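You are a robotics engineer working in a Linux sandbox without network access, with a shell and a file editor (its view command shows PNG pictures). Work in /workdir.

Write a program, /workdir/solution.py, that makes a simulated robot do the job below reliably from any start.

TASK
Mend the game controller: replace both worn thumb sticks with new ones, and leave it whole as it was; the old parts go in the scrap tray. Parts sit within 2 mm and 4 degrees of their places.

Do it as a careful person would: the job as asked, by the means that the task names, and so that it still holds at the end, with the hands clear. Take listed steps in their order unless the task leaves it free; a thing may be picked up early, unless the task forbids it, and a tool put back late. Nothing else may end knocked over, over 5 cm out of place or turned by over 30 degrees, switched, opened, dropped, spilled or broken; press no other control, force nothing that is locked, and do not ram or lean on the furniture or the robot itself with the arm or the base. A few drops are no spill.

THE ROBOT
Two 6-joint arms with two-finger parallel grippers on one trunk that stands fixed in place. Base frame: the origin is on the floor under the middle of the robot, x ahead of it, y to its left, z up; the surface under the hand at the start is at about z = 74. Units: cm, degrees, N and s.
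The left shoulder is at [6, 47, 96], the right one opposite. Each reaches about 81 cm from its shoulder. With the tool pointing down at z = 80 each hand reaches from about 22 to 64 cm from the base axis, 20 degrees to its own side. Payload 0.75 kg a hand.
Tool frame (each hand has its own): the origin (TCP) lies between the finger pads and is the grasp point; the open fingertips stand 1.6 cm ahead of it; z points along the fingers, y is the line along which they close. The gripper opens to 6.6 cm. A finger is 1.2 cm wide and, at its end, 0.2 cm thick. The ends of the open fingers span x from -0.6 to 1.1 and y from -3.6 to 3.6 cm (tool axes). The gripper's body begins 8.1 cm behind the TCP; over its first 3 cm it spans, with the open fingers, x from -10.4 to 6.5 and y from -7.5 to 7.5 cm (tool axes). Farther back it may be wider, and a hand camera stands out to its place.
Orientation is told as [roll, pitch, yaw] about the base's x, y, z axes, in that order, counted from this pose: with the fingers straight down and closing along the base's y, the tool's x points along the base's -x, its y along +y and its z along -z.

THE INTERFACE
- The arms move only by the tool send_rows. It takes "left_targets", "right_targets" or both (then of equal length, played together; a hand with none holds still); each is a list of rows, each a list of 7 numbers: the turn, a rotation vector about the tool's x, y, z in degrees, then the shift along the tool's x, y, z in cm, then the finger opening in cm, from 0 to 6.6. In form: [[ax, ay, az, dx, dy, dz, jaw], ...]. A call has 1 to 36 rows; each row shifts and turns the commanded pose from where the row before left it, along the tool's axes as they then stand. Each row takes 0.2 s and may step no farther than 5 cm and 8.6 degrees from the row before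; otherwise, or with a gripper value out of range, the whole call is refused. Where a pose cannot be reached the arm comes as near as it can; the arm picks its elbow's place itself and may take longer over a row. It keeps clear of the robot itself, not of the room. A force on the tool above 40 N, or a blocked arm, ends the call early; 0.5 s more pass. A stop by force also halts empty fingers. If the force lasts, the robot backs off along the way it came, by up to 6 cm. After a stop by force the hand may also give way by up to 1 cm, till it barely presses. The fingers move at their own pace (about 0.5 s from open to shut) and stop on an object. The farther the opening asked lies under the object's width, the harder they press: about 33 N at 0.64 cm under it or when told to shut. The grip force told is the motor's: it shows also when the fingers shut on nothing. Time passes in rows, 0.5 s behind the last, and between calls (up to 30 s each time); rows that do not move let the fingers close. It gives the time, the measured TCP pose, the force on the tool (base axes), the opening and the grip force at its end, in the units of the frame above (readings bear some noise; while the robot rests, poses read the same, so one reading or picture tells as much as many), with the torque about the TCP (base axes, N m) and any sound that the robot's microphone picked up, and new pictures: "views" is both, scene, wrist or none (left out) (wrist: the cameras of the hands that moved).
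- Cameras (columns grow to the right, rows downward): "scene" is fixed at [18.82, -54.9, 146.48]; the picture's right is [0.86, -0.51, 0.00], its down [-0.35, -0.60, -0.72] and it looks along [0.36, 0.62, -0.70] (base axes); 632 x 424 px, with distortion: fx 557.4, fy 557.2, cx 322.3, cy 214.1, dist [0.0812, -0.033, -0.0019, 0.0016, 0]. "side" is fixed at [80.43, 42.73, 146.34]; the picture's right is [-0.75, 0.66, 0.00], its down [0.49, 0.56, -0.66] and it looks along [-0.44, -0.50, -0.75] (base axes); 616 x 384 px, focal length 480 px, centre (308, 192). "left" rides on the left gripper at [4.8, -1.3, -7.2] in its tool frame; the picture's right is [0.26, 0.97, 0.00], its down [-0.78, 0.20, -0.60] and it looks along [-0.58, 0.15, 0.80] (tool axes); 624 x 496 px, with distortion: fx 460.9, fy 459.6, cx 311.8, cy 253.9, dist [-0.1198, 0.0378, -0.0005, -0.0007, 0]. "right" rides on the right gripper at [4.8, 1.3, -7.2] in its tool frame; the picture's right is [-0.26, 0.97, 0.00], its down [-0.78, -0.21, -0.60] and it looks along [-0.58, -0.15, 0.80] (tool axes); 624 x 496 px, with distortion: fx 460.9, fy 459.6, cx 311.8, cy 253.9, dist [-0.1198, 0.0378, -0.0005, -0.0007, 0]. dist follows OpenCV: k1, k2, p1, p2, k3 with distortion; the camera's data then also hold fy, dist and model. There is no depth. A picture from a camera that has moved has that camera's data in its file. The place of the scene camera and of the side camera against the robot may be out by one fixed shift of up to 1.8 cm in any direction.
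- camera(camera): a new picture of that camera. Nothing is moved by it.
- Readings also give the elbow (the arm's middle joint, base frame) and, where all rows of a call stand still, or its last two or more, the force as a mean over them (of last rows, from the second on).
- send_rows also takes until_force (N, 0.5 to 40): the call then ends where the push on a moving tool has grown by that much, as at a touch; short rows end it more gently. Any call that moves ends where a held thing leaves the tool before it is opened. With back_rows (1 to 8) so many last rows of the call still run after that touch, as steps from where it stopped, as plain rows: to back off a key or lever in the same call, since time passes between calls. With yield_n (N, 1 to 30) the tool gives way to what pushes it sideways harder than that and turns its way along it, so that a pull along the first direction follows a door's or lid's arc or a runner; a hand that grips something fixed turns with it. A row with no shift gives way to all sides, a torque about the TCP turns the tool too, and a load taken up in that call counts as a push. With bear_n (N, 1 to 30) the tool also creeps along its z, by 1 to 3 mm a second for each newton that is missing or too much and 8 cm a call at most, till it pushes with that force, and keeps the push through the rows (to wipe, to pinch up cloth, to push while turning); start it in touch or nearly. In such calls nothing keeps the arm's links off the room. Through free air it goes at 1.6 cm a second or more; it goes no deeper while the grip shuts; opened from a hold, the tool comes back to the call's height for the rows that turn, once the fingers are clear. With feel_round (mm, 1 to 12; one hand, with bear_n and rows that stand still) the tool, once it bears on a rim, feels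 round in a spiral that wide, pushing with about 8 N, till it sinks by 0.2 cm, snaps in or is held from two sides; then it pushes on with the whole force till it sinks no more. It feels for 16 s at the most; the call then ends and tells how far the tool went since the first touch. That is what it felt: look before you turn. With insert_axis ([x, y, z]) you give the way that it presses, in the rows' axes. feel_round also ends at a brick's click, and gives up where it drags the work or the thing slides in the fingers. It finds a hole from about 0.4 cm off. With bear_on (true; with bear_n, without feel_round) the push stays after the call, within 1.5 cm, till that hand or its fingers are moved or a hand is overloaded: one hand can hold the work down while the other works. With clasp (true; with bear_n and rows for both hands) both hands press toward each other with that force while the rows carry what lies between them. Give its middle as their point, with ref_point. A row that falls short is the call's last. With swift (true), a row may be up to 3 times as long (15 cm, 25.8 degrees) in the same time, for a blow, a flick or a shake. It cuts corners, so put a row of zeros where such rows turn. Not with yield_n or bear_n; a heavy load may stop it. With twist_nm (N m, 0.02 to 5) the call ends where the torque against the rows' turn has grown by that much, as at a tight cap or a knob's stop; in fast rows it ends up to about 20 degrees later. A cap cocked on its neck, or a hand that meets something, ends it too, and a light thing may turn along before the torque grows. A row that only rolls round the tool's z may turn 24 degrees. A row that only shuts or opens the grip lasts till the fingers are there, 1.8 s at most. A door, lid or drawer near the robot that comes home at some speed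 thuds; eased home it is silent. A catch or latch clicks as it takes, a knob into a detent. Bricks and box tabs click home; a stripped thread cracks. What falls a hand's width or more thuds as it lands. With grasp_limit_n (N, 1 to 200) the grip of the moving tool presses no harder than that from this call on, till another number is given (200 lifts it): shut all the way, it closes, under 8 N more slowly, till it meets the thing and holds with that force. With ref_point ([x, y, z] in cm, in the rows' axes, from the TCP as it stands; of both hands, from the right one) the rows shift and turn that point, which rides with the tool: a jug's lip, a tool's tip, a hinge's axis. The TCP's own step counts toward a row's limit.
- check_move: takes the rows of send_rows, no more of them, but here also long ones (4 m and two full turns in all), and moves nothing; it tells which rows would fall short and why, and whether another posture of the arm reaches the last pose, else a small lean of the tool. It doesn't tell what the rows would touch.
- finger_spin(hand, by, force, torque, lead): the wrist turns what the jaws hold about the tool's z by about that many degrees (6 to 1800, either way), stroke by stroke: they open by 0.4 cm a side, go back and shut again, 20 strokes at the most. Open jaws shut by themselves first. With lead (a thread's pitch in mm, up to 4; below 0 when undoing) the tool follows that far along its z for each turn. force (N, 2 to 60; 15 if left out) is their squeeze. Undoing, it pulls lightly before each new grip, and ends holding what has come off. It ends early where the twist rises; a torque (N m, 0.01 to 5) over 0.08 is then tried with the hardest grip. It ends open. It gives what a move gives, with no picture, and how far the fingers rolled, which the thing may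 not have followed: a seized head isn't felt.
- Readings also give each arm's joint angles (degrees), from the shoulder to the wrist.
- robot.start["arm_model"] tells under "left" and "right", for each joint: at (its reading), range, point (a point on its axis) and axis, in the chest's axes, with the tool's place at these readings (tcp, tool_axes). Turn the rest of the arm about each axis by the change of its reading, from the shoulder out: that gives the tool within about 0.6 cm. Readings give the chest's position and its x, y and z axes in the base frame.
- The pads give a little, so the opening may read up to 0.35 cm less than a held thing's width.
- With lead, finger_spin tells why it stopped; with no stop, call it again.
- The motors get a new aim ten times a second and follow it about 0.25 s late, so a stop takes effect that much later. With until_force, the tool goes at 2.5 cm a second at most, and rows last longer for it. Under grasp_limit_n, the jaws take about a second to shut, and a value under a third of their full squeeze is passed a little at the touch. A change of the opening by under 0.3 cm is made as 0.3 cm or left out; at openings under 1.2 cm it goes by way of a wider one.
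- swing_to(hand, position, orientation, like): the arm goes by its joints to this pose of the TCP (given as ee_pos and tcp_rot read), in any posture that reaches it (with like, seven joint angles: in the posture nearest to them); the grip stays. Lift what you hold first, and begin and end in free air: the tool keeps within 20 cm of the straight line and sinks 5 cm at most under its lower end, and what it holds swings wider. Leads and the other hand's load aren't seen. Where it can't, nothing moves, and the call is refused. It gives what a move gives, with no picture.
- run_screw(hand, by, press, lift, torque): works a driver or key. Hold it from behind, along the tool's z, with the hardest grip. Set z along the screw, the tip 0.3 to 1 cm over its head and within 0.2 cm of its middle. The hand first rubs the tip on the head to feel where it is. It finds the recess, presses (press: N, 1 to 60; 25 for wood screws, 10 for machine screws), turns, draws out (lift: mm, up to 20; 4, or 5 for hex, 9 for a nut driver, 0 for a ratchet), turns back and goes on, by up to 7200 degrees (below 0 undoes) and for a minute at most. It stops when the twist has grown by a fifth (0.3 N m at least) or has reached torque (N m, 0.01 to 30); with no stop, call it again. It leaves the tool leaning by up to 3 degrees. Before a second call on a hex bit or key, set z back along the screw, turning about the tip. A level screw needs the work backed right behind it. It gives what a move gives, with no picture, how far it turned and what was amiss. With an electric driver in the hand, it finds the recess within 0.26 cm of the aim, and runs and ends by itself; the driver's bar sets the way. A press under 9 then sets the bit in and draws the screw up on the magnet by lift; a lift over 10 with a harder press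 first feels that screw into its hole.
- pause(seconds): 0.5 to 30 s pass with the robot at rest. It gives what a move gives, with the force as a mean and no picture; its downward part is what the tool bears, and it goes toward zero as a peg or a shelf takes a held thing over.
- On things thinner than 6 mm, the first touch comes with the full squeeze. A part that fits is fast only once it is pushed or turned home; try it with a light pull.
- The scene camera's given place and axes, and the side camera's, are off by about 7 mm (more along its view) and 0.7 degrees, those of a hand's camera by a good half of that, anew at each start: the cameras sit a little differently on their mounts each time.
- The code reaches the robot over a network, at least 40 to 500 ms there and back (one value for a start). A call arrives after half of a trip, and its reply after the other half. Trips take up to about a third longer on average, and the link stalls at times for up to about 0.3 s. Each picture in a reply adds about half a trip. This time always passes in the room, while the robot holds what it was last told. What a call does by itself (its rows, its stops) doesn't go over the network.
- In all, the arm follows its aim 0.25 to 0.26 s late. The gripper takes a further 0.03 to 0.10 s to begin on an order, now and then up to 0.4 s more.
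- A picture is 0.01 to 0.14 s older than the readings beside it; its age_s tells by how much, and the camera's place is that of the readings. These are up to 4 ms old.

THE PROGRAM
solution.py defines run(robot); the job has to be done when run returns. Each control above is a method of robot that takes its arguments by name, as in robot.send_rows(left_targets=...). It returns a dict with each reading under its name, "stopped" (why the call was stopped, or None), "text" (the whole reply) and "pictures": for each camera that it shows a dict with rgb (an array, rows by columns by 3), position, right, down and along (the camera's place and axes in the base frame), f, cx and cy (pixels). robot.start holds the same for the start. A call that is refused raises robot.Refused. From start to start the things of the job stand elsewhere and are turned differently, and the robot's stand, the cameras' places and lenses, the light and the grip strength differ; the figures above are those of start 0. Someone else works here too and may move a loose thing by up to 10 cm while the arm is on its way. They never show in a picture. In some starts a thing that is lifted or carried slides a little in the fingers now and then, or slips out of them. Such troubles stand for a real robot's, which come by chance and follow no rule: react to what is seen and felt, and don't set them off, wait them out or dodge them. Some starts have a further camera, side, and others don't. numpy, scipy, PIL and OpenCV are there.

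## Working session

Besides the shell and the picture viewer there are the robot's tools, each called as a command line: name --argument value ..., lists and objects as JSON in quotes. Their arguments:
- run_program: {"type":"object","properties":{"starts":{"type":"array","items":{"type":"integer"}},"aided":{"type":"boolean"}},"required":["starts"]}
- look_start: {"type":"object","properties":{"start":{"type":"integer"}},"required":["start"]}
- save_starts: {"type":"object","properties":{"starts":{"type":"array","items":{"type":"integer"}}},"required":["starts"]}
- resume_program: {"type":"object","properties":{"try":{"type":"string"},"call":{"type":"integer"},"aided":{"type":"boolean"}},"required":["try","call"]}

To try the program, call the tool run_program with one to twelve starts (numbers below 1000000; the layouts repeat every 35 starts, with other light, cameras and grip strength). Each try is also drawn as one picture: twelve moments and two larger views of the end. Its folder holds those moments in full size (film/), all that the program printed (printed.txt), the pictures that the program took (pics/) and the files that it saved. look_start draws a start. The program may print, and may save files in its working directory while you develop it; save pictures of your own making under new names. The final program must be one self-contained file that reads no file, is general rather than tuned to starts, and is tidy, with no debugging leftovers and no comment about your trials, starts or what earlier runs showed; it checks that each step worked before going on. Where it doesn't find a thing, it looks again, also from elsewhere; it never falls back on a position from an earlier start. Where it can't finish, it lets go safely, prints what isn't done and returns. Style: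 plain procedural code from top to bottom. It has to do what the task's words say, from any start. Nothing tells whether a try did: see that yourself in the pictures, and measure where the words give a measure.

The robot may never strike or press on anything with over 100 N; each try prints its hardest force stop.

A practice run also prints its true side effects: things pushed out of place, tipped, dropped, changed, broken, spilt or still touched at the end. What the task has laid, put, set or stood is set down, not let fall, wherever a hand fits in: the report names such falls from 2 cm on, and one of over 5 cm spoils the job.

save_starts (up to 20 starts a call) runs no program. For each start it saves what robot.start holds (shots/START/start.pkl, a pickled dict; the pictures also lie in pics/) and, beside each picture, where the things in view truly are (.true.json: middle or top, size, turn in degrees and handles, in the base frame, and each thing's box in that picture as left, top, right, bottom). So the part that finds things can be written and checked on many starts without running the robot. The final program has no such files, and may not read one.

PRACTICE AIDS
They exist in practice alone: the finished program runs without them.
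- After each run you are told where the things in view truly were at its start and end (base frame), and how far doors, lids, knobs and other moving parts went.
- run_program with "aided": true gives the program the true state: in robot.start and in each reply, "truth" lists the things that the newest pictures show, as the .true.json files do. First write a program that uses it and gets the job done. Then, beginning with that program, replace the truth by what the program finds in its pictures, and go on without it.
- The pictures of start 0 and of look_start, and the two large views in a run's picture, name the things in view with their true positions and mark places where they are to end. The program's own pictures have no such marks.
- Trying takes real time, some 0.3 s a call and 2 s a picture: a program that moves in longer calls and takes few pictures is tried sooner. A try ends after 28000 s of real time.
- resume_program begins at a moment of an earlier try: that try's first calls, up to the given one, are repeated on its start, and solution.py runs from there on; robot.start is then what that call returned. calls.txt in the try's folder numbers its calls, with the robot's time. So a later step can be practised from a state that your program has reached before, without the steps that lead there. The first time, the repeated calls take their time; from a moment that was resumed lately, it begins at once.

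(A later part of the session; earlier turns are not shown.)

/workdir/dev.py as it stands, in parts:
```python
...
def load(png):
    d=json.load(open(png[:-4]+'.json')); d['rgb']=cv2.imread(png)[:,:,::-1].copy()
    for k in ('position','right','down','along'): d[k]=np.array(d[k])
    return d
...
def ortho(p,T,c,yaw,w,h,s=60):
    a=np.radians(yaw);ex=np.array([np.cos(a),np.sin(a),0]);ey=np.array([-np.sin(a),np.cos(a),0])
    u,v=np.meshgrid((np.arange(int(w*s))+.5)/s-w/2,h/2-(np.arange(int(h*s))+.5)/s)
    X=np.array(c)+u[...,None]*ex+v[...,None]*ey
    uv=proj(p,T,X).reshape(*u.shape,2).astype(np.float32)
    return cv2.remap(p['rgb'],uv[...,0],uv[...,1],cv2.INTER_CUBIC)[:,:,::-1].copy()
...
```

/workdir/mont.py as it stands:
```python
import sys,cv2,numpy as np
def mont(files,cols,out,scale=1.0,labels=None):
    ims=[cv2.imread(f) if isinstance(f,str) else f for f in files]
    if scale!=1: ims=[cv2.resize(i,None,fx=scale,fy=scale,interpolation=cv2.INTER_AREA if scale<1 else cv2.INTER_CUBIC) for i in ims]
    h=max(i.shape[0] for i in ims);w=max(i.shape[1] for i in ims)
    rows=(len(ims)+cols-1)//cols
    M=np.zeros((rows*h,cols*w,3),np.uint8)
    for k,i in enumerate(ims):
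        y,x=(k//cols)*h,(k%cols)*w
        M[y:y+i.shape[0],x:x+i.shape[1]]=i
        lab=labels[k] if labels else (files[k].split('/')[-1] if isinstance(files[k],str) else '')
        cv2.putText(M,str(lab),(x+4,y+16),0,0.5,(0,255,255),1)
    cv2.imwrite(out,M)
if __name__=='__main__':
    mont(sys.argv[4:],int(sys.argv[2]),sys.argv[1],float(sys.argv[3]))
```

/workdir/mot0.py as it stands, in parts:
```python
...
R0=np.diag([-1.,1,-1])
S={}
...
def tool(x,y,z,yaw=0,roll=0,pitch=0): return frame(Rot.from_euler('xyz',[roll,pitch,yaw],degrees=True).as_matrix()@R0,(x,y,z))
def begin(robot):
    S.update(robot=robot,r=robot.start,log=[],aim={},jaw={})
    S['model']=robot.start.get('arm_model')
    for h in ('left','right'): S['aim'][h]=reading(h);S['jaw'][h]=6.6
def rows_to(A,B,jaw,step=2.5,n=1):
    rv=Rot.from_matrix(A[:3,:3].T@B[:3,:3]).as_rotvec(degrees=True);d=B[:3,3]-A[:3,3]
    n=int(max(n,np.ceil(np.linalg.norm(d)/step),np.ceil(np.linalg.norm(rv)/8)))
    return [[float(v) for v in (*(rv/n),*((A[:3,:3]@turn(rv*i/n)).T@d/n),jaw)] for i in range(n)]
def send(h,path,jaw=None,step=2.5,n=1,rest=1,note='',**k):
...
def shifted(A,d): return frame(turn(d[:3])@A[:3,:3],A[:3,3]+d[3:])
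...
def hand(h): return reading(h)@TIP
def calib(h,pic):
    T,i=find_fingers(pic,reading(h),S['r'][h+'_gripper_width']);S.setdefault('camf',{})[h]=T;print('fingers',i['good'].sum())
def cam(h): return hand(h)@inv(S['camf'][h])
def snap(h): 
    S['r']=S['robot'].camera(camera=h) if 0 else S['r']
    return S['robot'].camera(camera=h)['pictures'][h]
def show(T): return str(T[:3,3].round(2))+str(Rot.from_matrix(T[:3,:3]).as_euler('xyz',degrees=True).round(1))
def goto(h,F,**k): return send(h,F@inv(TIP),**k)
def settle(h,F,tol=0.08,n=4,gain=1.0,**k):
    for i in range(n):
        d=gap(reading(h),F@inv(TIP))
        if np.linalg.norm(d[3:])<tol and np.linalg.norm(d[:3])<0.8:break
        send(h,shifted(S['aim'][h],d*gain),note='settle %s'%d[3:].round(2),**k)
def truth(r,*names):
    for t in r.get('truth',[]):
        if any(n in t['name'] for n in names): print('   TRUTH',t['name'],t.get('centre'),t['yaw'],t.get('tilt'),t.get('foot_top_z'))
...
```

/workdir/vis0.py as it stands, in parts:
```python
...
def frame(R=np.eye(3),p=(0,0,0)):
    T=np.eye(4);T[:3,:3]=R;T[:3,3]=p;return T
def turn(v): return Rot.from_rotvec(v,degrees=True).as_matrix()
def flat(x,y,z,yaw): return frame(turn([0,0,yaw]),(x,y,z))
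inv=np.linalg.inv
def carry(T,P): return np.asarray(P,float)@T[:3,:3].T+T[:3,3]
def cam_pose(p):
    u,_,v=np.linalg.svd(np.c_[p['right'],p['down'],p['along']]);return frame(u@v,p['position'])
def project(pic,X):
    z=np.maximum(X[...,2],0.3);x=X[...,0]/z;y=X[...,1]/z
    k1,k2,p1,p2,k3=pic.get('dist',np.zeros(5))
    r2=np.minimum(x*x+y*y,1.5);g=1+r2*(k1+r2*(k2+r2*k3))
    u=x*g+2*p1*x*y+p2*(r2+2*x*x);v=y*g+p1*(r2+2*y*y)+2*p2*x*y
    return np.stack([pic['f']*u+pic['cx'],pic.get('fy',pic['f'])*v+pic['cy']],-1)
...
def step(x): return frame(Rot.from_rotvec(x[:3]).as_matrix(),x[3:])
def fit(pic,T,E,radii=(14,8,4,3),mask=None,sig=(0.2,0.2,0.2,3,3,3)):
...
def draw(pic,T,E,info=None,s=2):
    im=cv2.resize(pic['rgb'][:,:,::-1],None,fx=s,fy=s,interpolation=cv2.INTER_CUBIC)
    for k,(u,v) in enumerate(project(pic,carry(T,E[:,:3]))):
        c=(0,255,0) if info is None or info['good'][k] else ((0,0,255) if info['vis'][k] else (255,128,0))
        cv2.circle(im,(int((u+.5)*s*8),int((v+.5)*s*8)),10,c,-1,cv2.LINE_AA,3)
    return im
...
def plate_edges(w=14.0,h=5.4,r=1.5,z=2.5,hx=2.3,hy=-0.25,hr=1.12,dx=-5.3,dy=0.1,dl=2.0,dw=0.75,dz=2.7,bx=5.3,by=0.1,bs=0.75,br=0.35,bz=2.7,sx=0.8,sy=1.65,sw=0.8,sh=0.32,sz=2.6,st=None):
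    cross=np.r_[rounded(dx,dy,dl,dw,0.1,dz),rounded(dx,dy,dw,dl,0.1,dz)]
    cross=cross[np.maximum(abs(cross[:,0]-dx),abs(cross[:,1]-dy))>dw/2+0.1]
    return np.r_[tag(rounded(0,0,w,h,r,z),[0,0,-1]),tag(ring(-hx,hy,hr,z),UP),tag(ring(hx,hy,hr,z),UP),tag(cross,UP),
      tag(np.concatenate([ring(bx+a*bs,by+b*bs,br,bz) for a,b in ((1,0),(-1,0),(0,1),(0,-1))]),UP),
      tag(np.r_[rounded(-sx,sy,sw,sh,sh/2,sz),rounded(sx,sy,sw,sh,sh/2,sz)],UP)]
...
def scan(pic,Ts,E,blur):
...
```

```bash
cd /workdir; d=$(ls -d runs/*|tail -1); head -22 $d/printed.txt
```

```text
fingers 108
fingers 108
1  left aim [42.04  7.67 82.55] at [42.12, 8.05, 82.61] [0.3, 0.1, 48.9] F [-7.2, 8.1, 1.2] jaw 6.59 0.1 t 3.2  
  look [42.34  7.92 73.77][ 1.000e-01  4.400e+00 -1.289e+02] 173 225 hand in obj [-0.16 -0.27  7.3 ][  0.2   4.5 177.8]
2  left aim [42.27  7.84 79.83] at [42.44, 8.12, 80.14] [-0.1, -4.1, 51.3] F [-3.2, 3.7, 1.9] jaw 6.59 0.0 t 4.5  
3 still left aim [42.27  7.84 79.83] at [42.46, 8.08, 80.13] [-0.2, -4.3, 51.2] F [-3.3, 2.7, 1.7] jaw 6.59 0.0 t 5.5  
4 still left aim [42.27  7.84 79.83] at [42.45, 8.08, 80.12] [-0.2, -4.4, 51.2] F [-2.7, 3.0, 0.9] jaw 6.59 0.1 t 6.5  
5 still left aim [42.27  7.84 79.83] at [42.45, 8.07, 80.12] [-0.2, -4.4, 51.2] F [-2.5, 2.9, 2.1] jaw 6.59 0.1 t 7.5  
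6 still left aim [42.27  7.84 79.83] at [42.44, 8.07, 80.11] [-0.2, -4.4, 51.2] F [-1.6, 2.9, 2.3] jaw 6.59 0.0 t 8.4  
7 still left aim [42.27  7.84 79.83] at [42.45, 8.06, 80.08] [-0.2, -4.4, 51.2] F [-1.8, 2.9, 1.2] jaw 6.59 0.0 t 9.4  
8 settle [-0.16 -0.19 -0.75] left aim [42.11  7.66 79.09] at [42.3, 7.88, 79.29] [-0.1, -4.4, 51.2] F [-3.8, 4.6, 2.5] jaw 6.59 0.1 t 10.4  
  look [42.2   7.56 73.86][   0.6    4.5 -129.1] 160 225 hand in obj [-0.37 -0.08  3.84][ 5.000e-01  1.000e-01 -1.797e+02]
9  left aim [42.11  7.66 78.59] at [42.26, 7.85, 78.77] [0.0, -4.4, 51.2] F [-4.2, 5.8, 2.2] jaw 6.59 0.0 t 11.9  
10  left aim [42.11  7.66 78.09] at [42.27, 7.82, 78.37] [-0.1, -4.4, 51.2] F [-3.4, 5.1, 1.6] jaw 6.59 0.1 t 13.3  
11  left aim [42.11  7.66 77.59] at [42.38, 7.69, 77.98] [-0.4, -4.3, 51.1] F [-1.0, 1.2, 1.7] jaw 6.59 0.1 t 14.7  
12 settle [-0.15 -0.04 -0.65] left aim [42.01  7.63 77.13] at [42.37, 7.69, 77.5] [-0.4, -4.3, 51.1] F [-1.7, 2.9, 2.3] jaw 6.59 0.1 t 15.6  
13 settle [-0.14 -0.04 -0.17] left aim [41.91  7.6  77.01] at [42.34, 7.59, 77.44] [-0.6, -4.5, 51.2] F [1.7, -0.4, 1.8] jaw 6.59 0.1 t 16.6  
14 settle [-0.11  0.06 -0.11] left aim [41.83  7.65 76.93] at [42.21, 7.66, 77.27] [-0.5, -4.6, 51.1] F [0.6, -1.9, 1.3] jaw 6.59 0.0 t 17.7  
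  look [42.11  7.41 73.85][   1.     4.5 -129.3] 159 235 hand in obj [-0.17 -0.03  1.84][ 5.000e-01 -1.000e-01 -1.796e+02]
15 grip left aim [41.83  7.65 76.93] at [42.09, 7.64, 77.15] [-0.4, -4.5, 50.9] F [-0.2, 1.0, 3.7] jaw 5.36 8.7 t 21.2  
   TRUTH game controller [39.9, 9.1, 75.1] -131.0 0 [74.0, 76.1]
   TRUTH controller faceplate [41.7, 7.5, 76.1] -131.0 0 [75.4, 76.7]
```

```bash
cd /workdir; cat > e1.py <<'E'
def run(robot):
    begin(robot)
    for a in ('left','right'): calib(a,robot.start['pictures'][a])
    send('left',tool(36,16,96,0))
    send('right',[tool(28,-16,100,60),tool(28,-16,97,90)@frame(turn([0,-50,0]))],views='both')
    for y in (90,-90,45):
        send('left',tool(36,16,96,y));robot.camera(camera='right');robot.camera(camera='side')
    send('left',tool(36,16,96,0),jaw=0);robot.camera(camera='right');robot.camera(camera='side')
    send('right',tool(28,-16,100,0))
    W=flat(41.8,7.4,74,-131);h='left'
    goto(h,W@tool(-12,0,9,0),jaw=6.6,views='wrist')
    goto(h,W@tool(-12,0,4,0),views='wrist')
    goto(h,W@tool(-12,0,9,0))
    goto(h,W@tool(-1,-12,9,90))
    goto(h,W@tool(-1,-12,4,90),views='wrist')
    goto(h,W@tool(-1,-8,12,90),views='wrist')
    goto(h,W@tool(-1,-4,18,90),views='wrist')
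    print(robot.check_move(left_targets=rows_to(S['aim'][h],tool(28,-10,100,0),6.6,step=100)))
E
cat vis0.py mot0.py e1.py > solution.py
```

```text
(no output)
```

run_program --starts '[0]' --aided true

```text
start 0: the program ran to its end; ended at 39 s after 23 calls; force stops 0; side effects: none; picture: runs/007_start0/film.png
truly, at the start (base frame, cm): game controller middle [40.0, 9.0, 75.1], turned -131.0 degrees; new thumb stick middle [52.6, 27.0, 75.3], turned -88.0 degrees; new thumb stick middle [59.1, 6.4, 75.3], turned -71.0 degrees; stick retainer middle [41.6, 7.6, 75.7], turned -131.0 degrees; controller faceplate middle [41.8, 7.4, 76.1], turned -131.0 degrees; worn thumb stick middle [43.1, 9.4, 76.6], turned -131.0 degrees; worn thumb stick middle [40.1, 5.9, 76.6], turned -131.0 degrees; scrap top [53.8, -22.0, 74.4], turned -90.0 degrees; phone frame middle [37.6, 41.0, 75.4], turned -90.0 degrees; flat battery middle [46.8, 41.0, 75.4], turned -90.0 degrees; large parts rest middle [46.8, 41.0, 74.9], turned -90.0 degrees; phone back shell middle [56.0, 41.0, 75.5], turned -90.0 degrees; scrap tray middle [53.8, -22.0, 75.4], turned -90.0 degrees
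truly, at the end (base frame, cm): game controller middle [40.0, 9.0, 75.1], turned -131.0 degrees; new thumb stick middle [52.6, 27.0, 75.3], turned -88.0 degrees; new thumb stick middle [59.1, 6.4, 75.3], turned -71.0 degrees; stick retainer middle [41.6, 7.6, 75.7], turned -131.0 degrees; controller faceplate middle [41.8, 7.4, 76.1], turned -131.0 degrees; worn thumb stick middle [43.1, 9.4, 76.6], turned -131.0 degrees; worn thumb stick middle [40.1, 5.9, 76.6], turned -131.0 degrees; scrap top [53.8, -22.0, 74.4], turned -90.0 degrees; phone frame middle [37.6, 41.0, 75.4], turned -90.0 degrees; controller leaflet middle [73.4, 2.6, 87.3], turned -94.0 degrees; flat battery middle [46.8, 41.0, 75.4], turned -90.0 degrees; large parts rest middle [46.8, 41.0, 74.9], turned -90.0 degrees; scrap tray middle [53.8, -22.0, 75.4], turned -90.0 degrees; phone back shell middle [56.0, 41.0, 75.5], turned -90.0 degrees; cloth tray middle [46.8, -45.0, 75.1], turned -90.0 degrees
ft hand would fall short: row 5, 6 (row 5: the arm is stretched; short by 4.0 cm and 7.0 degrees; no clear posture reaches the last pose from here; it does with the tool turned by [-30.0, 0.0, 0.0] degrees about the base axes)', 'left hand would fall short': 'row 5, 6 (row 5: the arm is stretched; short by 4.0 cm and 7.0 degrees; no clear posture reaches the last pose from here; it does with the tool turned by [-30.0, 0.0, 0.0] degrees about the base axes)', 'truth': [{'name': 'game controller', 'centre': [40.0, 9.0, 75.1], 'size': [14.9, 11.0, 2.1], 'yaw': -131.0, 'tilt': 0, 'foot_top_z': [74.0, 76.1]}, {'name': 'new thumb stick', 'centre': [52.6, 27.0, 75.3], 'size': [2.6, 2.4, 2.5], 'yaw': -88.0, 'tilt': 0, 'foot_top_z': [74.0, 76.5]}, {'name': 'new thumb stick', 'centre': [59.1, 6.4, 75.3], 'size':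 [2.6, 2.4, 2.5], 'yaw': -71.0, 'tilt': 0, 'foot_top_z': [74.0, 76.5]}, {'name': 'stick retainer', 'centre': [41.6, 7.6, 75.7], 'size': [8.3, 3.7, 0.8], 'yaw': -131.0, 'tilt': 0, 'foot_top_z': [75.3, 76.1]}, {'name': 'controller faceplate', 'centre': [41.8, 7.4, 76.1], 'size': [14.0, 5.4, 1.3], 'yaw': -131.0, 'tilt': 0, 'foot_top_z': [75.4, 76.7]}, {'name': 'worn thumb stick', 'centre': [43.1, 9.4, 76.6], 'size': [2.6, 2.4, 2.5], 'yaw': -131.0, 'tilt': 0, 'foot_top_z': [75.3, 77.8]}, {'name': 'worn thumb stick', 'centre': [40.1, 5.9, 76.6], 'size': [2.6, 2.4, 2.5], 'yaw': -131.0, 'tilt': 0, 'foot_top_z': [75.3, 77.8]}, {'name': 'scrap', 'top': [53.8, -22.0, 74.4], 'size': [12.4, 12.4], 'yaw': -90.0}, {'name': 'phone frame', 'centre': [37.6, 41.0, 75.4], 'size': [12.3, 5.7, 0.6], 'yaw': -90.0, 'tilt': 0, 'foot_top_z': [75.1, 75.7]}, {'name': 'controller leaflet', 'centre': [73.4, 2.6, 87.3], 'size': [42.0, 19.3, 26.5], 'yaw': -94.0, 'tilt': 0, 'foot_top_z': [74.0, 100.5]}, {'name': 'flat battery', 'centre': [46.8, 41.0, 75.4], 'size': [5.7, 5.3, 0.5], 'yaw': -90.0, 'tilt': 0, 'foot_top_z': [75.1, 75.6]}, {'name': 'large parts rest', 'centre': [46.8, 41.0, 74.9], 'size': [16.0, 27.0, 1.8], 'yaw': -90.0, 'tilt': 0, 'foot_top_z': [74.0, 75.8]}, {'name': 'scrap tray', 'centre': [53.8, -22.0, 75.4], 'size': [13.0, 13.0, 2.8], 'yaw': -90.0, 'tilt': 0, 'foot_top_z': [74.0, 76.8]}, {'name': 'phone back shell', 'centre': [56.0, 41.0, 75.5], 'size': [12.6, 6.0, 0.8], 'yaw': -90.0, 'tilt': 0, 'foot_top_z': [75.1, 75.9]}, {'name': 'cloth tray', 'centre': [46.8, -45.0, 75.1], 'size': [23.0, 23.0, 2.2], 'yaw': -90.0, 'tilt': 0, 'foot_top_z': [74.0, 76.2]}], 'pictures': {}}
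```

```bash
cd /workdir; d=$(ls -d runs/*|tail -1);  python3 mont.py v/a.png 3 1 $(ls $d/pics/*right.png | sed -n '2,$p')  $(ls $d/pics/*side.png | sed -n '2,$p'); python3 mont.py v/b.png 3 1 $(ls $d/pics/*left.png | sed -n '2,$p') 
```

```text
(no output)
```

View /workdir/v/a.png

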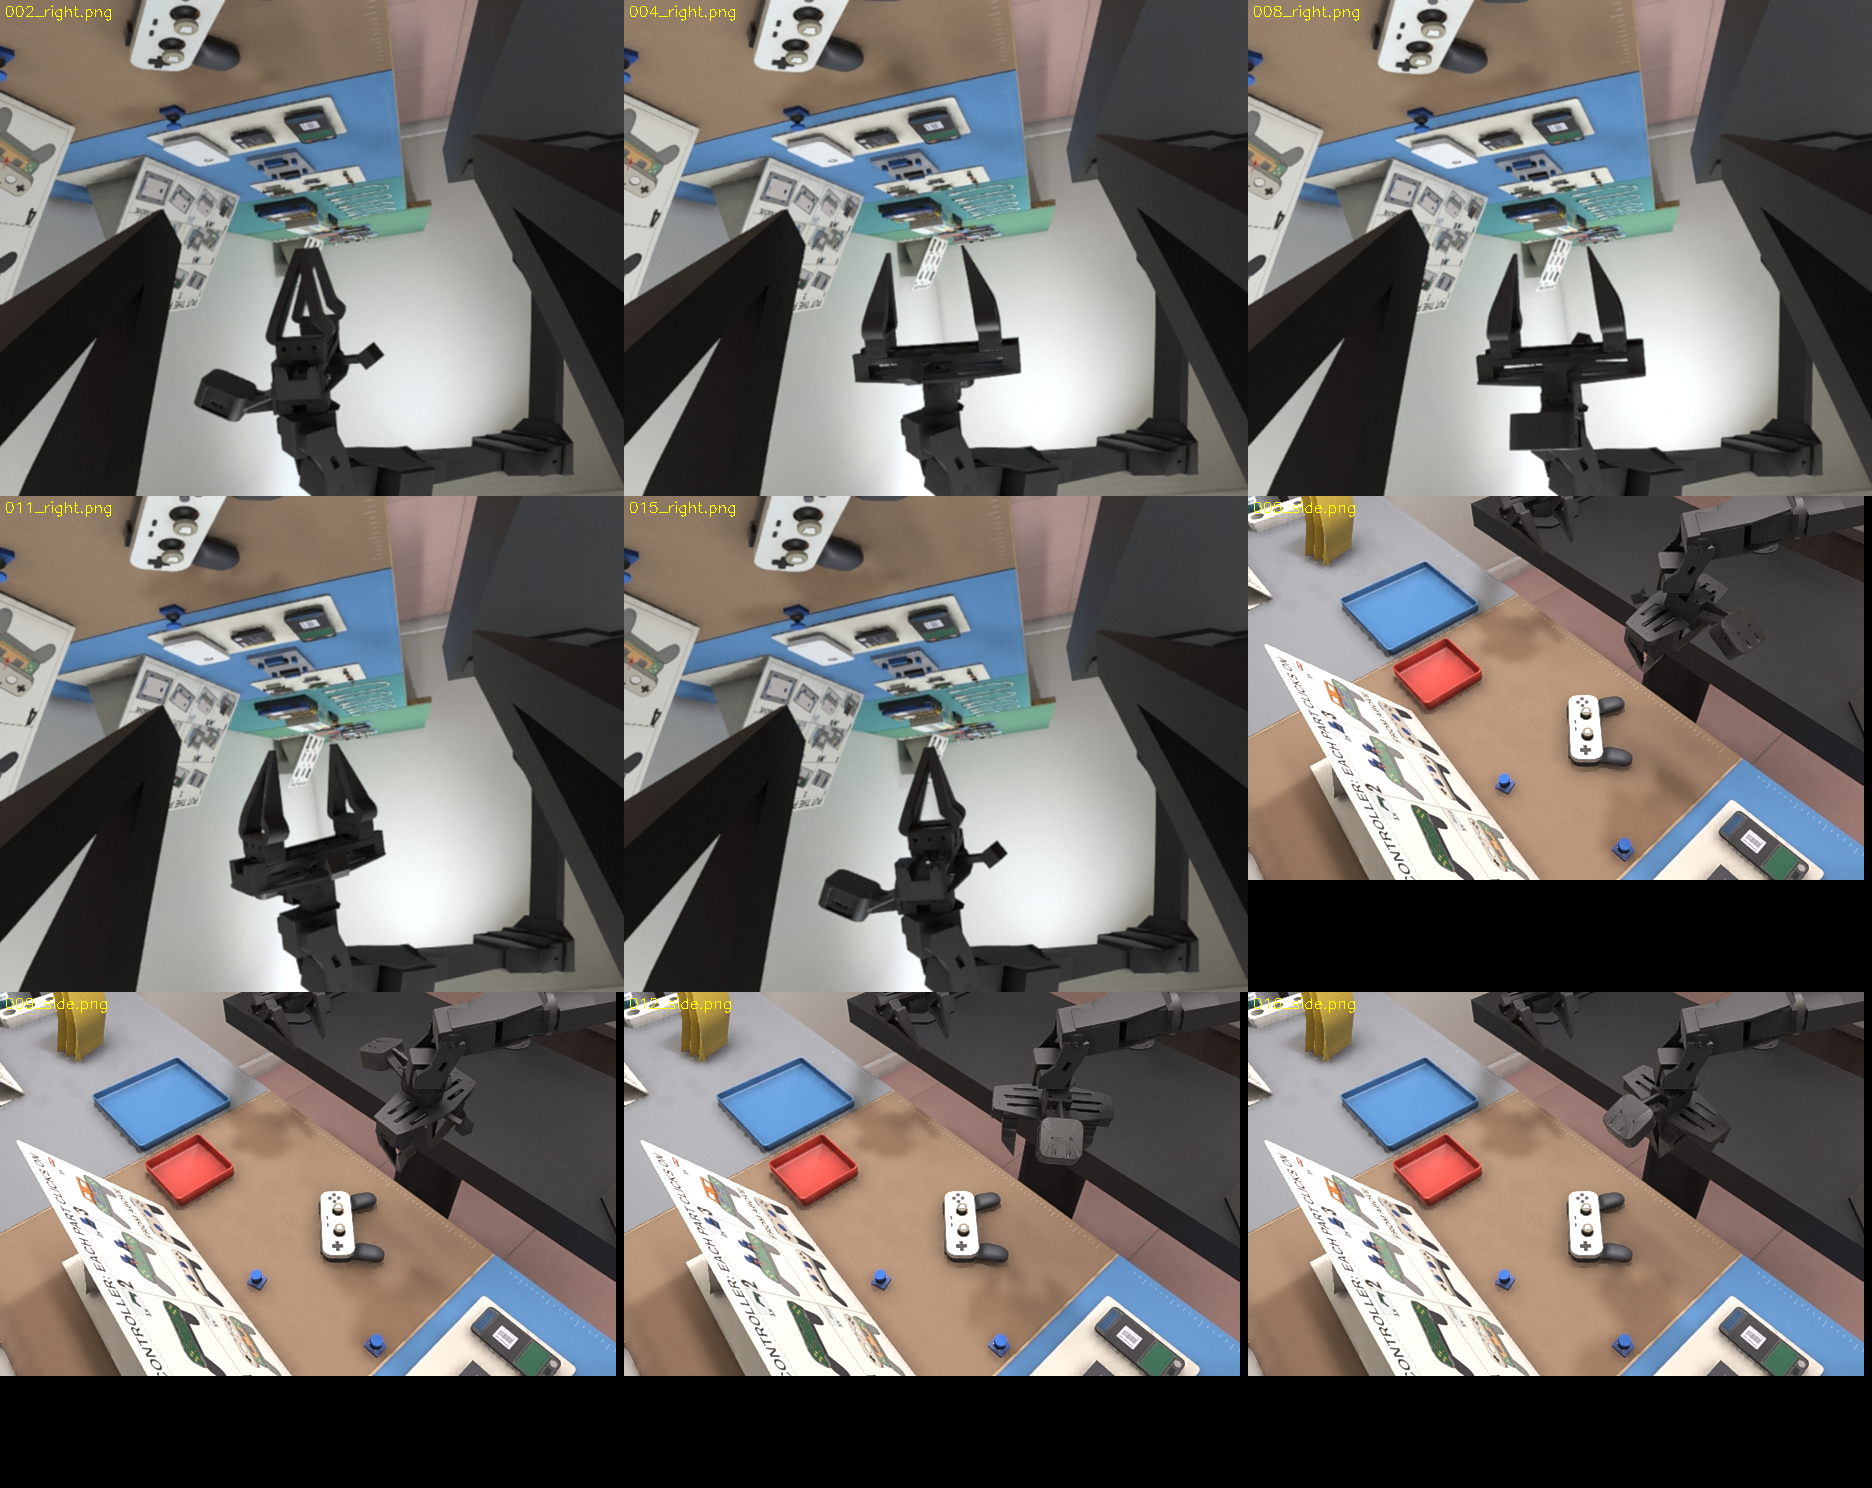

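View /workdir/v/b.png

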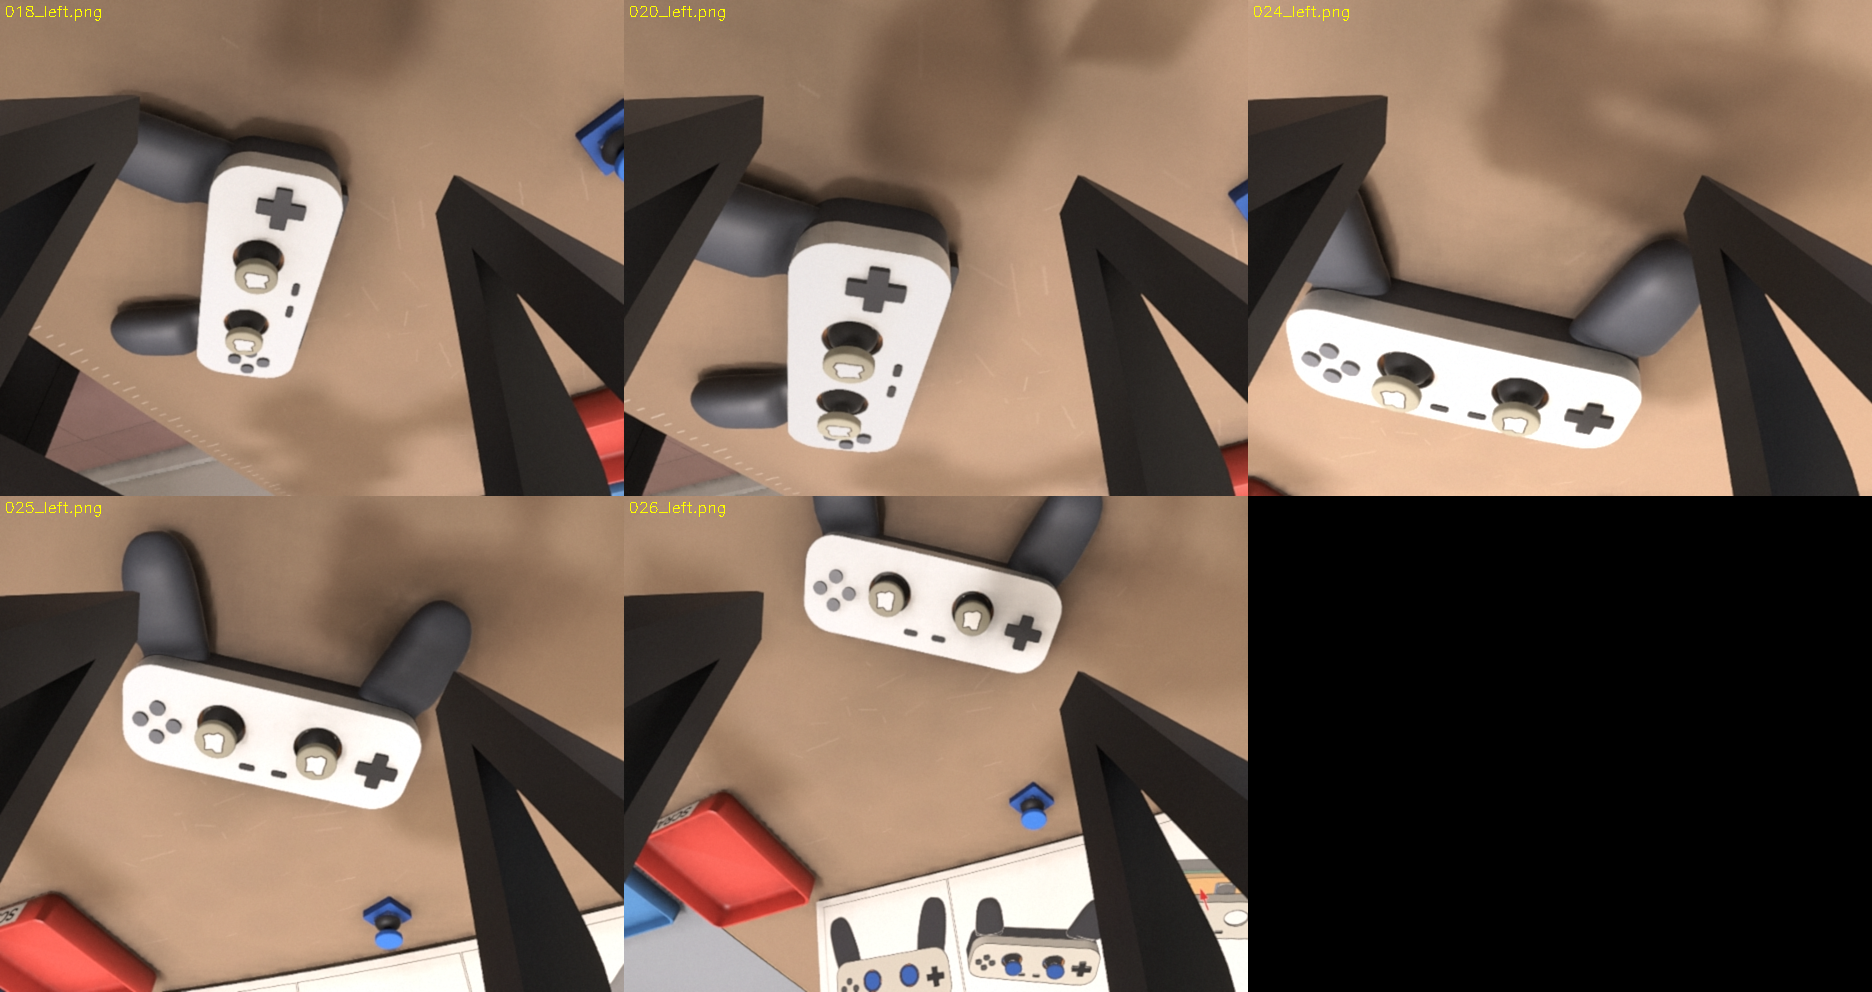

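```bash
cd /workdir
cat > ba.py <<'E'
from dev import *
from vis0 import *
from scipy.optimize import least_squares
import inspect
np.set_printoptions(suppress=True,linewidth=200,precision=3)
def bundle(pics,Ts,make,par,free,rounds=(6,4,3),masks=None):
    "make(**par) must give the same number of rows for nearby par -> use nearest-point association"
    from scipy.spatial import cKDTree
    par=dict(par);Ts=list(Ts)
    for r in rounds:
        obs=[]
        for k,(p,T) in enumerate(zip(pics,Ts)):
            Ts[k],i=fit(p,T,make(**par),(r,r),mask=masks[k] if masks else None);obs.append((i['q'],i['n'],i['ok']))
        E0=make(**par)
        D=[]
        for f in free:
            for e in (1e-4,-1e-4):
                q=dict(par);q[f]+=e;E1=make(**q)
                if len(E1)==len(E0):break
            D.append((E1[:,:3]-E0[:,:3])/e)
        D=np.array(D)
        def res(x):
            P=E0[:,:3]+np.einsum('f,fnc->nc',x[:len(free)],D)
            return np.r_[np.concatenate([np.sum((project(p,carry(T@step(x[len(free)+6*k:][:6]),P[ok]))-q[ok])*n[ok],1) for k,(p,T,(q,n,ok)) in enumerate(zip(pics,Ts,obs))]),x[:len(free)]*0.5]
        s=least_squares(res,np.zeros(len(free)+6*len(pics)),loss='cauchy',f_scale=r/8)
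        for k,f in enumerate(free):par[f]+=s.x[k]
        Ts=[T@step(s.x[len(free)+6*k:][:6]) for k,T in enumerate(Ts)]
        print({f:round(float(par[f]),3) for f in free},np.median(abs(s.fun)).round(3))
    return par,Ts
def defaults(f): return {k:v.default for k,v in inspect.signature(f).parameters.items()}
if __name__=='__main__':
    F=['runs/003_start0/pics/'+f for f in ('003_left.png','004_left.png','005_left.png','007_left.png')]+['runs/007_start0/pics/0%d_left.png'%k for k in (18,25,26)]+['runs/005_start0/pics/015_left.png']
    pics=[load(f) for f in F];E=plate_edges()
    Ts=[]
    for p in pics:
        T0=inv(cam_pose(p))@flat(41.8,7.4,74,-131);g=np.arange(-2,2.1,0.2)
        C=[T0@flat(x,y,0,2) for x in g for y in g]
        Ts.append(fit(p,C[np.argmax(scan(p,C,E[::2],3))],E,(14,8,4))[0])
    par=defaults(plate_edges)
    par,Ts=bundle(pics,Ts,plate_edges,par,[k for k in par if k not in('w','z','st')])
    mont([draw(p,T,plate_edges(**par),None,1) for p,T in zip(pics,Ts)],4,'v/a.png')
    ims=[ortho(pics[k],inv(Ts[k]),[0,-2.5,1.05],0,18,14,50) for k in (4,5)]
    for i in ims:
        for x in range(-8,9):
            for y in range(-9,5): cv2.circle(i,(int((x+9)*50),int((4.5-y)*50)),2,(0,255,0) if x and y else (0,0,255),-1)
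    mont(ims,2,'v/b.png')
E
python3 ba.py
```

```text
{'h': 5.425, 'r': 1.627, 'hx': 2.301, 'hy': -0.292, 'hr': 1.137, 'dx': -5.296, 'dy': 0.205, 'dl': 2.0, 'dw': 0.689, 'dz': 2.579, 'bx': 5.282, 'by': 0.197, 'bs': 0.798, 'br': 0.384, 'bz': 2.609, 'sx': 0.8, 'sy': 1.676, 'sw': 0.778, 'sh': 0.327, 'sz': 2.541} 0.153
{'h': 5.421, 'r': 1.625, 'hx': 2.301, 'hy': -0.293, 'hr': 1.136, 'dx': -5.295, 'dy': 0.202, 'dl': 2.002, 'dw': 0.69, 'dz': 2.596, 'bx': 5.281, 'by': 0.193, 'bs': 0.797, 'br': 0.389, 'bz': 2.615, 'sx': 0.799, 'sy': 1.674, 'sw': 0.777, 'sh': 0.327, 'sz': 2.543} 0.121
{'h': 5.419, 'r': 1.626, 'hx': 2.3, 'hy': -0.294, 'hr': 1.135, 'dx': -5.294, 'dy': 0.202, 'dl': 2.0, 'dw': 0.687, 'dz': 2.602, 'bx': 5.279, 'by': 0.19, 'bs': 0.797, 'br': 0.389, 'bz': 2.621, 'sx': 0.799, 'sy': 1.673, 'sw': 0.777, 'sh': 0.327, 'sz': 2.546} 0.109
```

View /workdir/v/b.png

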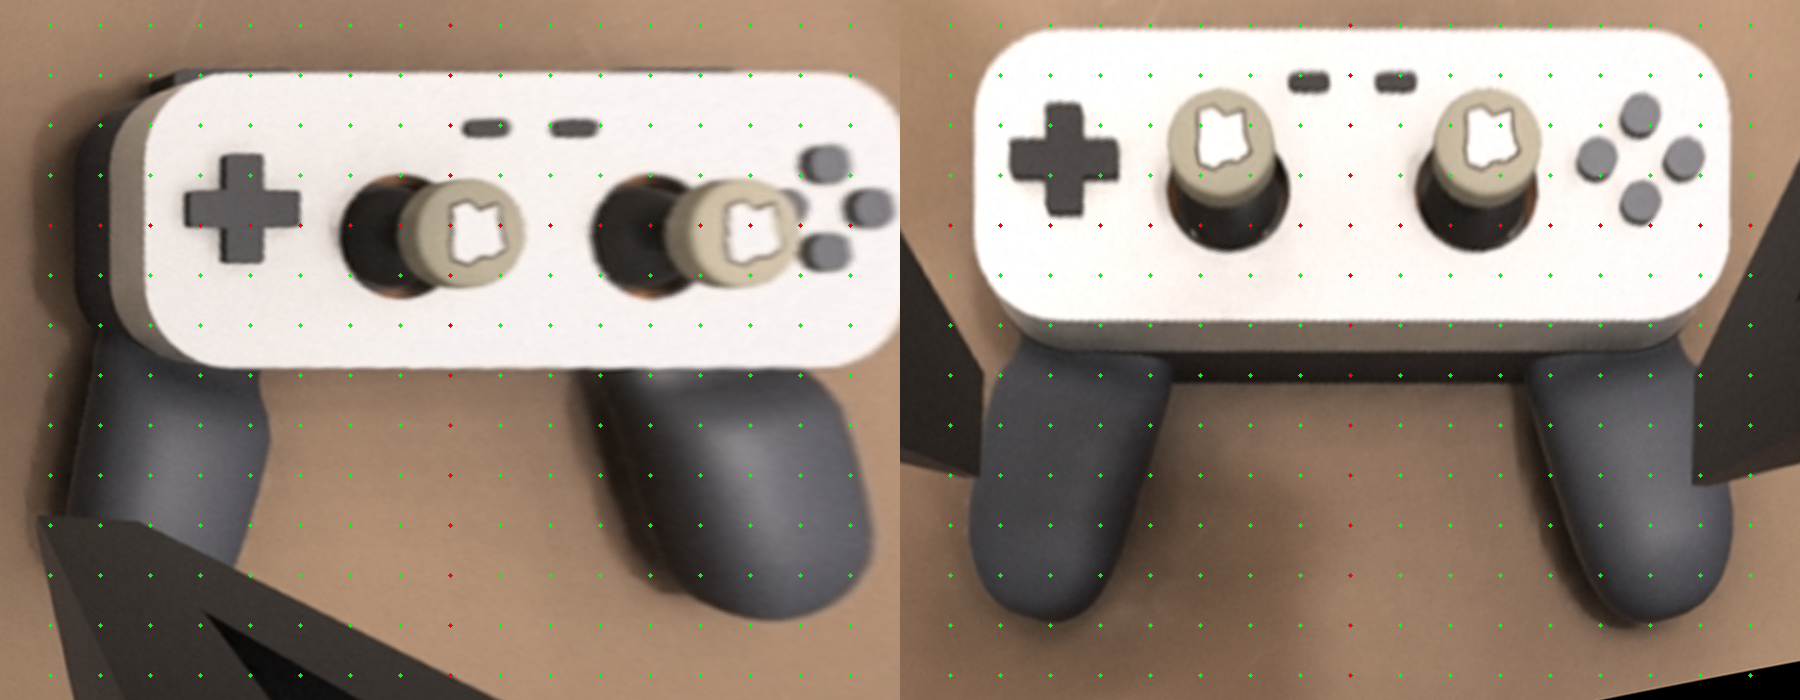

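```bash
cd /workdir; sed -i 's/def plate_edges(.*/def plate_edges(w=14.0,h=5.42,r=1.625,z=2.5,hx=2.3,hy=-0.295,hr=1.135,dx=-5.295,dy=0.2,dl=2.0,dw=0.69,dz=2.6,bx=5.28,by=0.19,bs=0.8,br=0.39,bz=2.62,sx=0.8,sy=1.673,sw=0.78,sh=0.327,sz=2.55):/' vis0.py
cat >> mot0.py <<'E'
def look(h,W,E,radii=(14,8,4,3),wide=0,sig=(0.2,0.2,0.2,3,3,3)):
    p=snap(h);T=inv(cam(h))@W
    if wide:
        g=np.arange(-wide,wide+.01,0.2);C=[T@flat(x,y,0,a) for x in g for y in g for a in (-4,0,4)]
        T=C[np.argmax(scan(p,C,E[::2],3))]
    T,i=fit(p,T,E,radii,sig=sig);W=cam(h)@T
    print('  look',h,show(W),i['good'].sum(),i['vis'].sum(),'hand in obj',show(inv(W)@hand(h)@frame(R0)))
    return W
def up(h,dz,**k): return send(h,shifted(S['aim'][h],np.array([0,0,0,0,0,dz])),**k)
def lean(x,y,z,yaw,pitch,roll): return frame(turn([0,0,yaw])@turn([roll,0,0])@turn([0,pitch,0])@R0,(x,y,z))
def true_pose(name,r=None):
    t=[t for t in (r or S['robot'].start)['truth'] if name in t['name']][0];return flat(*t['centre'][:2],74,t['yaw'])
np.set_printoptions(suppress=True,linewidth=200)
E
cat > e1.py <<'E'
def run(robot):
    begin(robot);h='left';g='right'
    for a in ('left','right'): calib(a,robot.start['pictures'][a])
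    E=plate_edges();W=true_pose('face');V=W
    goto(h,W@tool(-22,5,20,140))
    goto(g,V@lean(5.0,-7,10,105,-10,5))
    V=look(g,V,E,wide=2)
    goto(g,V@lean(5.8,-5.5,4.5,105,-40,15))
    V=look(g,V,E,wide=1)
    F=V@lean(5.7,-5.0,0.9,105,-40,15)
    goto(g,F,step=1);settle(g,F,n=2,gain=0.7)
    V=look(g,V,E)
    r=send(g,S['aim'][g],jaw=0,rest=4,note='hold',views='both');truth(r,'game','face')
    r=up(g,-1.5,n=3,views='wrist');truth(r,'game','face')
    goto(h,W@tool(0,0,7,180))
    W=look(h,W,E,wide=2)
    goto(h,W@tool(0,0,4.5,180));settle(h,W@tool(0,0,4,180),n=1)
    W=look(h,W,E)
    up(h,-1.5,n=4)
    settle(h,W@tool(0,0,1.9,180),gain=0.7)
    W=look(h,W,E)
    r=send(h,S['aim'][h],jaw=0,rest=4,note='grip',views='both');truth(r,'game','face')
    for k in range(9):
        r=up(h,0.6,note='lift',views='wrist');truth(r,'game','face');print('     holder',r['right_ee_pos'],r['right_tcp_rot'],r['right_contact_force'])
        if 'pop' in r['text']:break
    robot.camera(camera='right')
E
cat vis0.py mot0.py e1.py > solution.py
```

```text
(no output)
```

run_program --starts '[32]' --aided true

```text
start 32: the program ran to its end; ended at 31 s after 28 calls; force stops 0; side effects: gc body is still touched; gc face is still touched; picture: runs/008_start32/film.png
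truly, at the start (base frame, cm): game controller middle [35.1, 3.0, 75.1], turned -77.0 degrees; new thumb stick middle [45.7, -8.8, 75.3], turned -91.0 degrees; new thumb stick middle [44.1, 15.1, 75.3], turned 115.0 degrees; stick retainer middle [37.2, 3.5, 75.7], turned -77.0 degrees; controller faceplate middle [37.4, 3.6, 76.1], turned -77.0 degrees; worn thumb stick middle [36.6, 5.7, 76.6], turned -77.0 degrees; worn thumb stick middle [37.7, 1.2, 76.6], turned -77.0 degrees; scrap top [43.8, -27.0, 74.4], turned -90.0 degrees; flat battery middle [36.8, 36.0, 75.4], turned -90.0 degrees; scrap tray middle [43.8, -27.0, 75.4], turned -90.0 degrees; large parts rest middle [36.8, 36.0, 74.9], turned -90.0 degrees; phone back shell middle [46.0, 36.0, 75.5], turned -90.0 degrees; phone frame middle [27.6, 36.0, 75.4], turned -90.0 degrees; controller leaflet middle [64.6, -15.4, 87.3], turned -84.0 degrees
truly, at the end (base frame, cm): game controller middle [35.5, 3.7, 75.1], turned -75.0 degrees; new thumb stick middle [45.7, -8.8, 75.3], turned -91.0 degrees; new thumb stick middle [44.1, 15.1, 75.3], turned 115.0 degrees; stick retainer middle [37.6, 4.2, 75.8], turned -75.0 degrees; controller faceplate middle [37.6, 4.5, 77.0], turned -75.0 degrees; worn thumb stick middle [37.0, 6.5, 76.7], turned -75.0 degrees; worn thumb stick middle [38.1, 2.0, 76.6], turned -75.0 degrees; scrap top [43.8, -27.0, 74.4], turned -90.0 degrees; scrap tray middle [43.8, -27.0, 75.4], turned -90.0 degrees; flat battery middle [36.8, 36.0, 75.4], turned -90.0 degrees; large parts rest middle [36.8, 36.0, 74.9], turned -90.0 degrees; phone back shell middle [46.0, 36.0, 75.5], turned -90.0 degrees; controller leaflet middle [64.6, -15.4, 87.3], turned -84.0 degrees; phone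 frame middle [27.6, 36.0, 75.4], turned -90.0 degrees
0 t 19.0  
  look left [38.01  3.13 74.04][  3.6  -1.1 -77.9] 211 247 hand in obj [-0.02  0.13  3.86][   0.3   -0.2 -179.5]
12  left aim [37.26  3.5  77.56] at [37.79, 3.43, 78.11] [-3.5, 1.1, 102.5] F [0.2, -0.7, 1.9] jaw 6.6 0.0 t 20.7  
13 settle [-0.08  0.07 -0.64] left aim [37.21  3.55 77.11] at [37.77, 3.53, 77.7] [-3.7, 1.3, 102.4] F [0.8, -1.2, 1.7] jaw 6.6 0.0 t 21.7  
14 settle [-0.06 -0.03 -0.23] left aim [37.17  3.53 76.95] at [37.65, 3.57, 77.39] [-3.6, 0.9, 102.3] F [-1.5, 2.1, 0.9] jaw 6.6 0.2 t 22.6  
15 settle [ 0.06 -0.07  0.08] left aim [37.21  3.49 77.01] at [37.58, 3.67, 77.29] [-3.5, 0.6, 102.3] F [-2.4, 4.3, 0.8] jaw 6.6 0.0 t 23.6  
16 settle [ 0.13 -0.17  0.18] left aim [37.3   3.37 77.14] at [37.57, 3.6, 77.27] [-3.4, 0.7, 101.9] F [-4.2, 4.9, 2.2] jaw 6.6 0.1 t 24.5  
  look left [37.93  3.17 74.05][  3.6  -1.  -78.1] 200 249 hand in obj [-0.09 -0.07  1.69][  0.2  -0.3 180. ]
17 grip left aim [37.3   3.37 77.14] at [37.64, 3.64, 77.25] [-3.4, 0.7, 101.8] F [-0.4, 1.5, 3.2] jaw 5.32 26.9 t 26.4  
   TRUTH game controller [35.6, 3.5, 75.1] -75.0 1 [73.9, 76.2]
   TRUTH controller faceplate [38.0, 4.1, 76.1] -75.0 1 [75.4, 76.8]
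18 lift left aim [37.3   3.37 77.74] at [37.64, 3.65, 77.26] [-3.4, 0.7, 101.8] F [-0.2, 1.0, -1.6] jaw 5.32 26.5 t 27.4  
   TRUTH game controller [35.6, 3.5, 75.1] -75.0 1 [73.9, 76.2]
   TRUTH controller faceplate [38.0, 4.1, 76.1] -75.0 1 [75.4, 76.8]
     holder [34.99, -3.89, 76.54] [21.4, -40.5, 12.4] [-4.0, -4.8, 17.4]
19 lift left aim [37.3   3.37 78.34] at [37.61, 3.72, 77.3] [-3.3, 0.5, 101.9] F [3.6, -2.8, -6.5] jaw 5.32 26.9 t 28.4  
   TRUTH game controller [35.6, 3.6, 75.1] -75.0 1 [73.9, 76.3]
   TRUTH controller faceplate [37.9, 4.2, 76.1] -75.0 1 [75.4, 76.9]
     holder [34.98, -3.82, 76.54] [21.5, -40.4, 12.3] [-3.8, -5.7, 14.3]
20 lift left aim [37.3   3.37 78.94] at [37.53, 3.86, 77.32] [-3.2, 0.1, 101.9] F [5.3, -6.7, -9.0] jaw 5.32 26.5 t 29.4  
   TRUTH game controller [35.5, 3.7, 75.1] -75.0 1 [73.9, 76.4]
   TRUTH controller faceplate [37.9, 4.3, 76.2] -75.0 1 [75.4, 76.9]
     holder [34.9, -3.69, 76.58] [21.6, -40.4, 12.2] [-2.5, -2.2, 13.5]
21 lift left aim [37.3   3.37 79.54] at [37.36, 4.07, 78.17] [-2.9, -0.6, 102.0] F [1.4, -0.5, -3.9] jaw 5.32 26.6 t 30.4  ['heard: pop']
   TRUTH game controller [35.5, 3.7, 75.1] -75.0 1 [73.9, 76.3]
   TRUTH controller faceplate [37.6, 4.5, 77.0] -75.0 1 [76.2, 77.9]
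     holder [34.89, -3.68, 76.56] [21.6, -40.4, 12.2] [-2.6, -3.8, 15.5]
```

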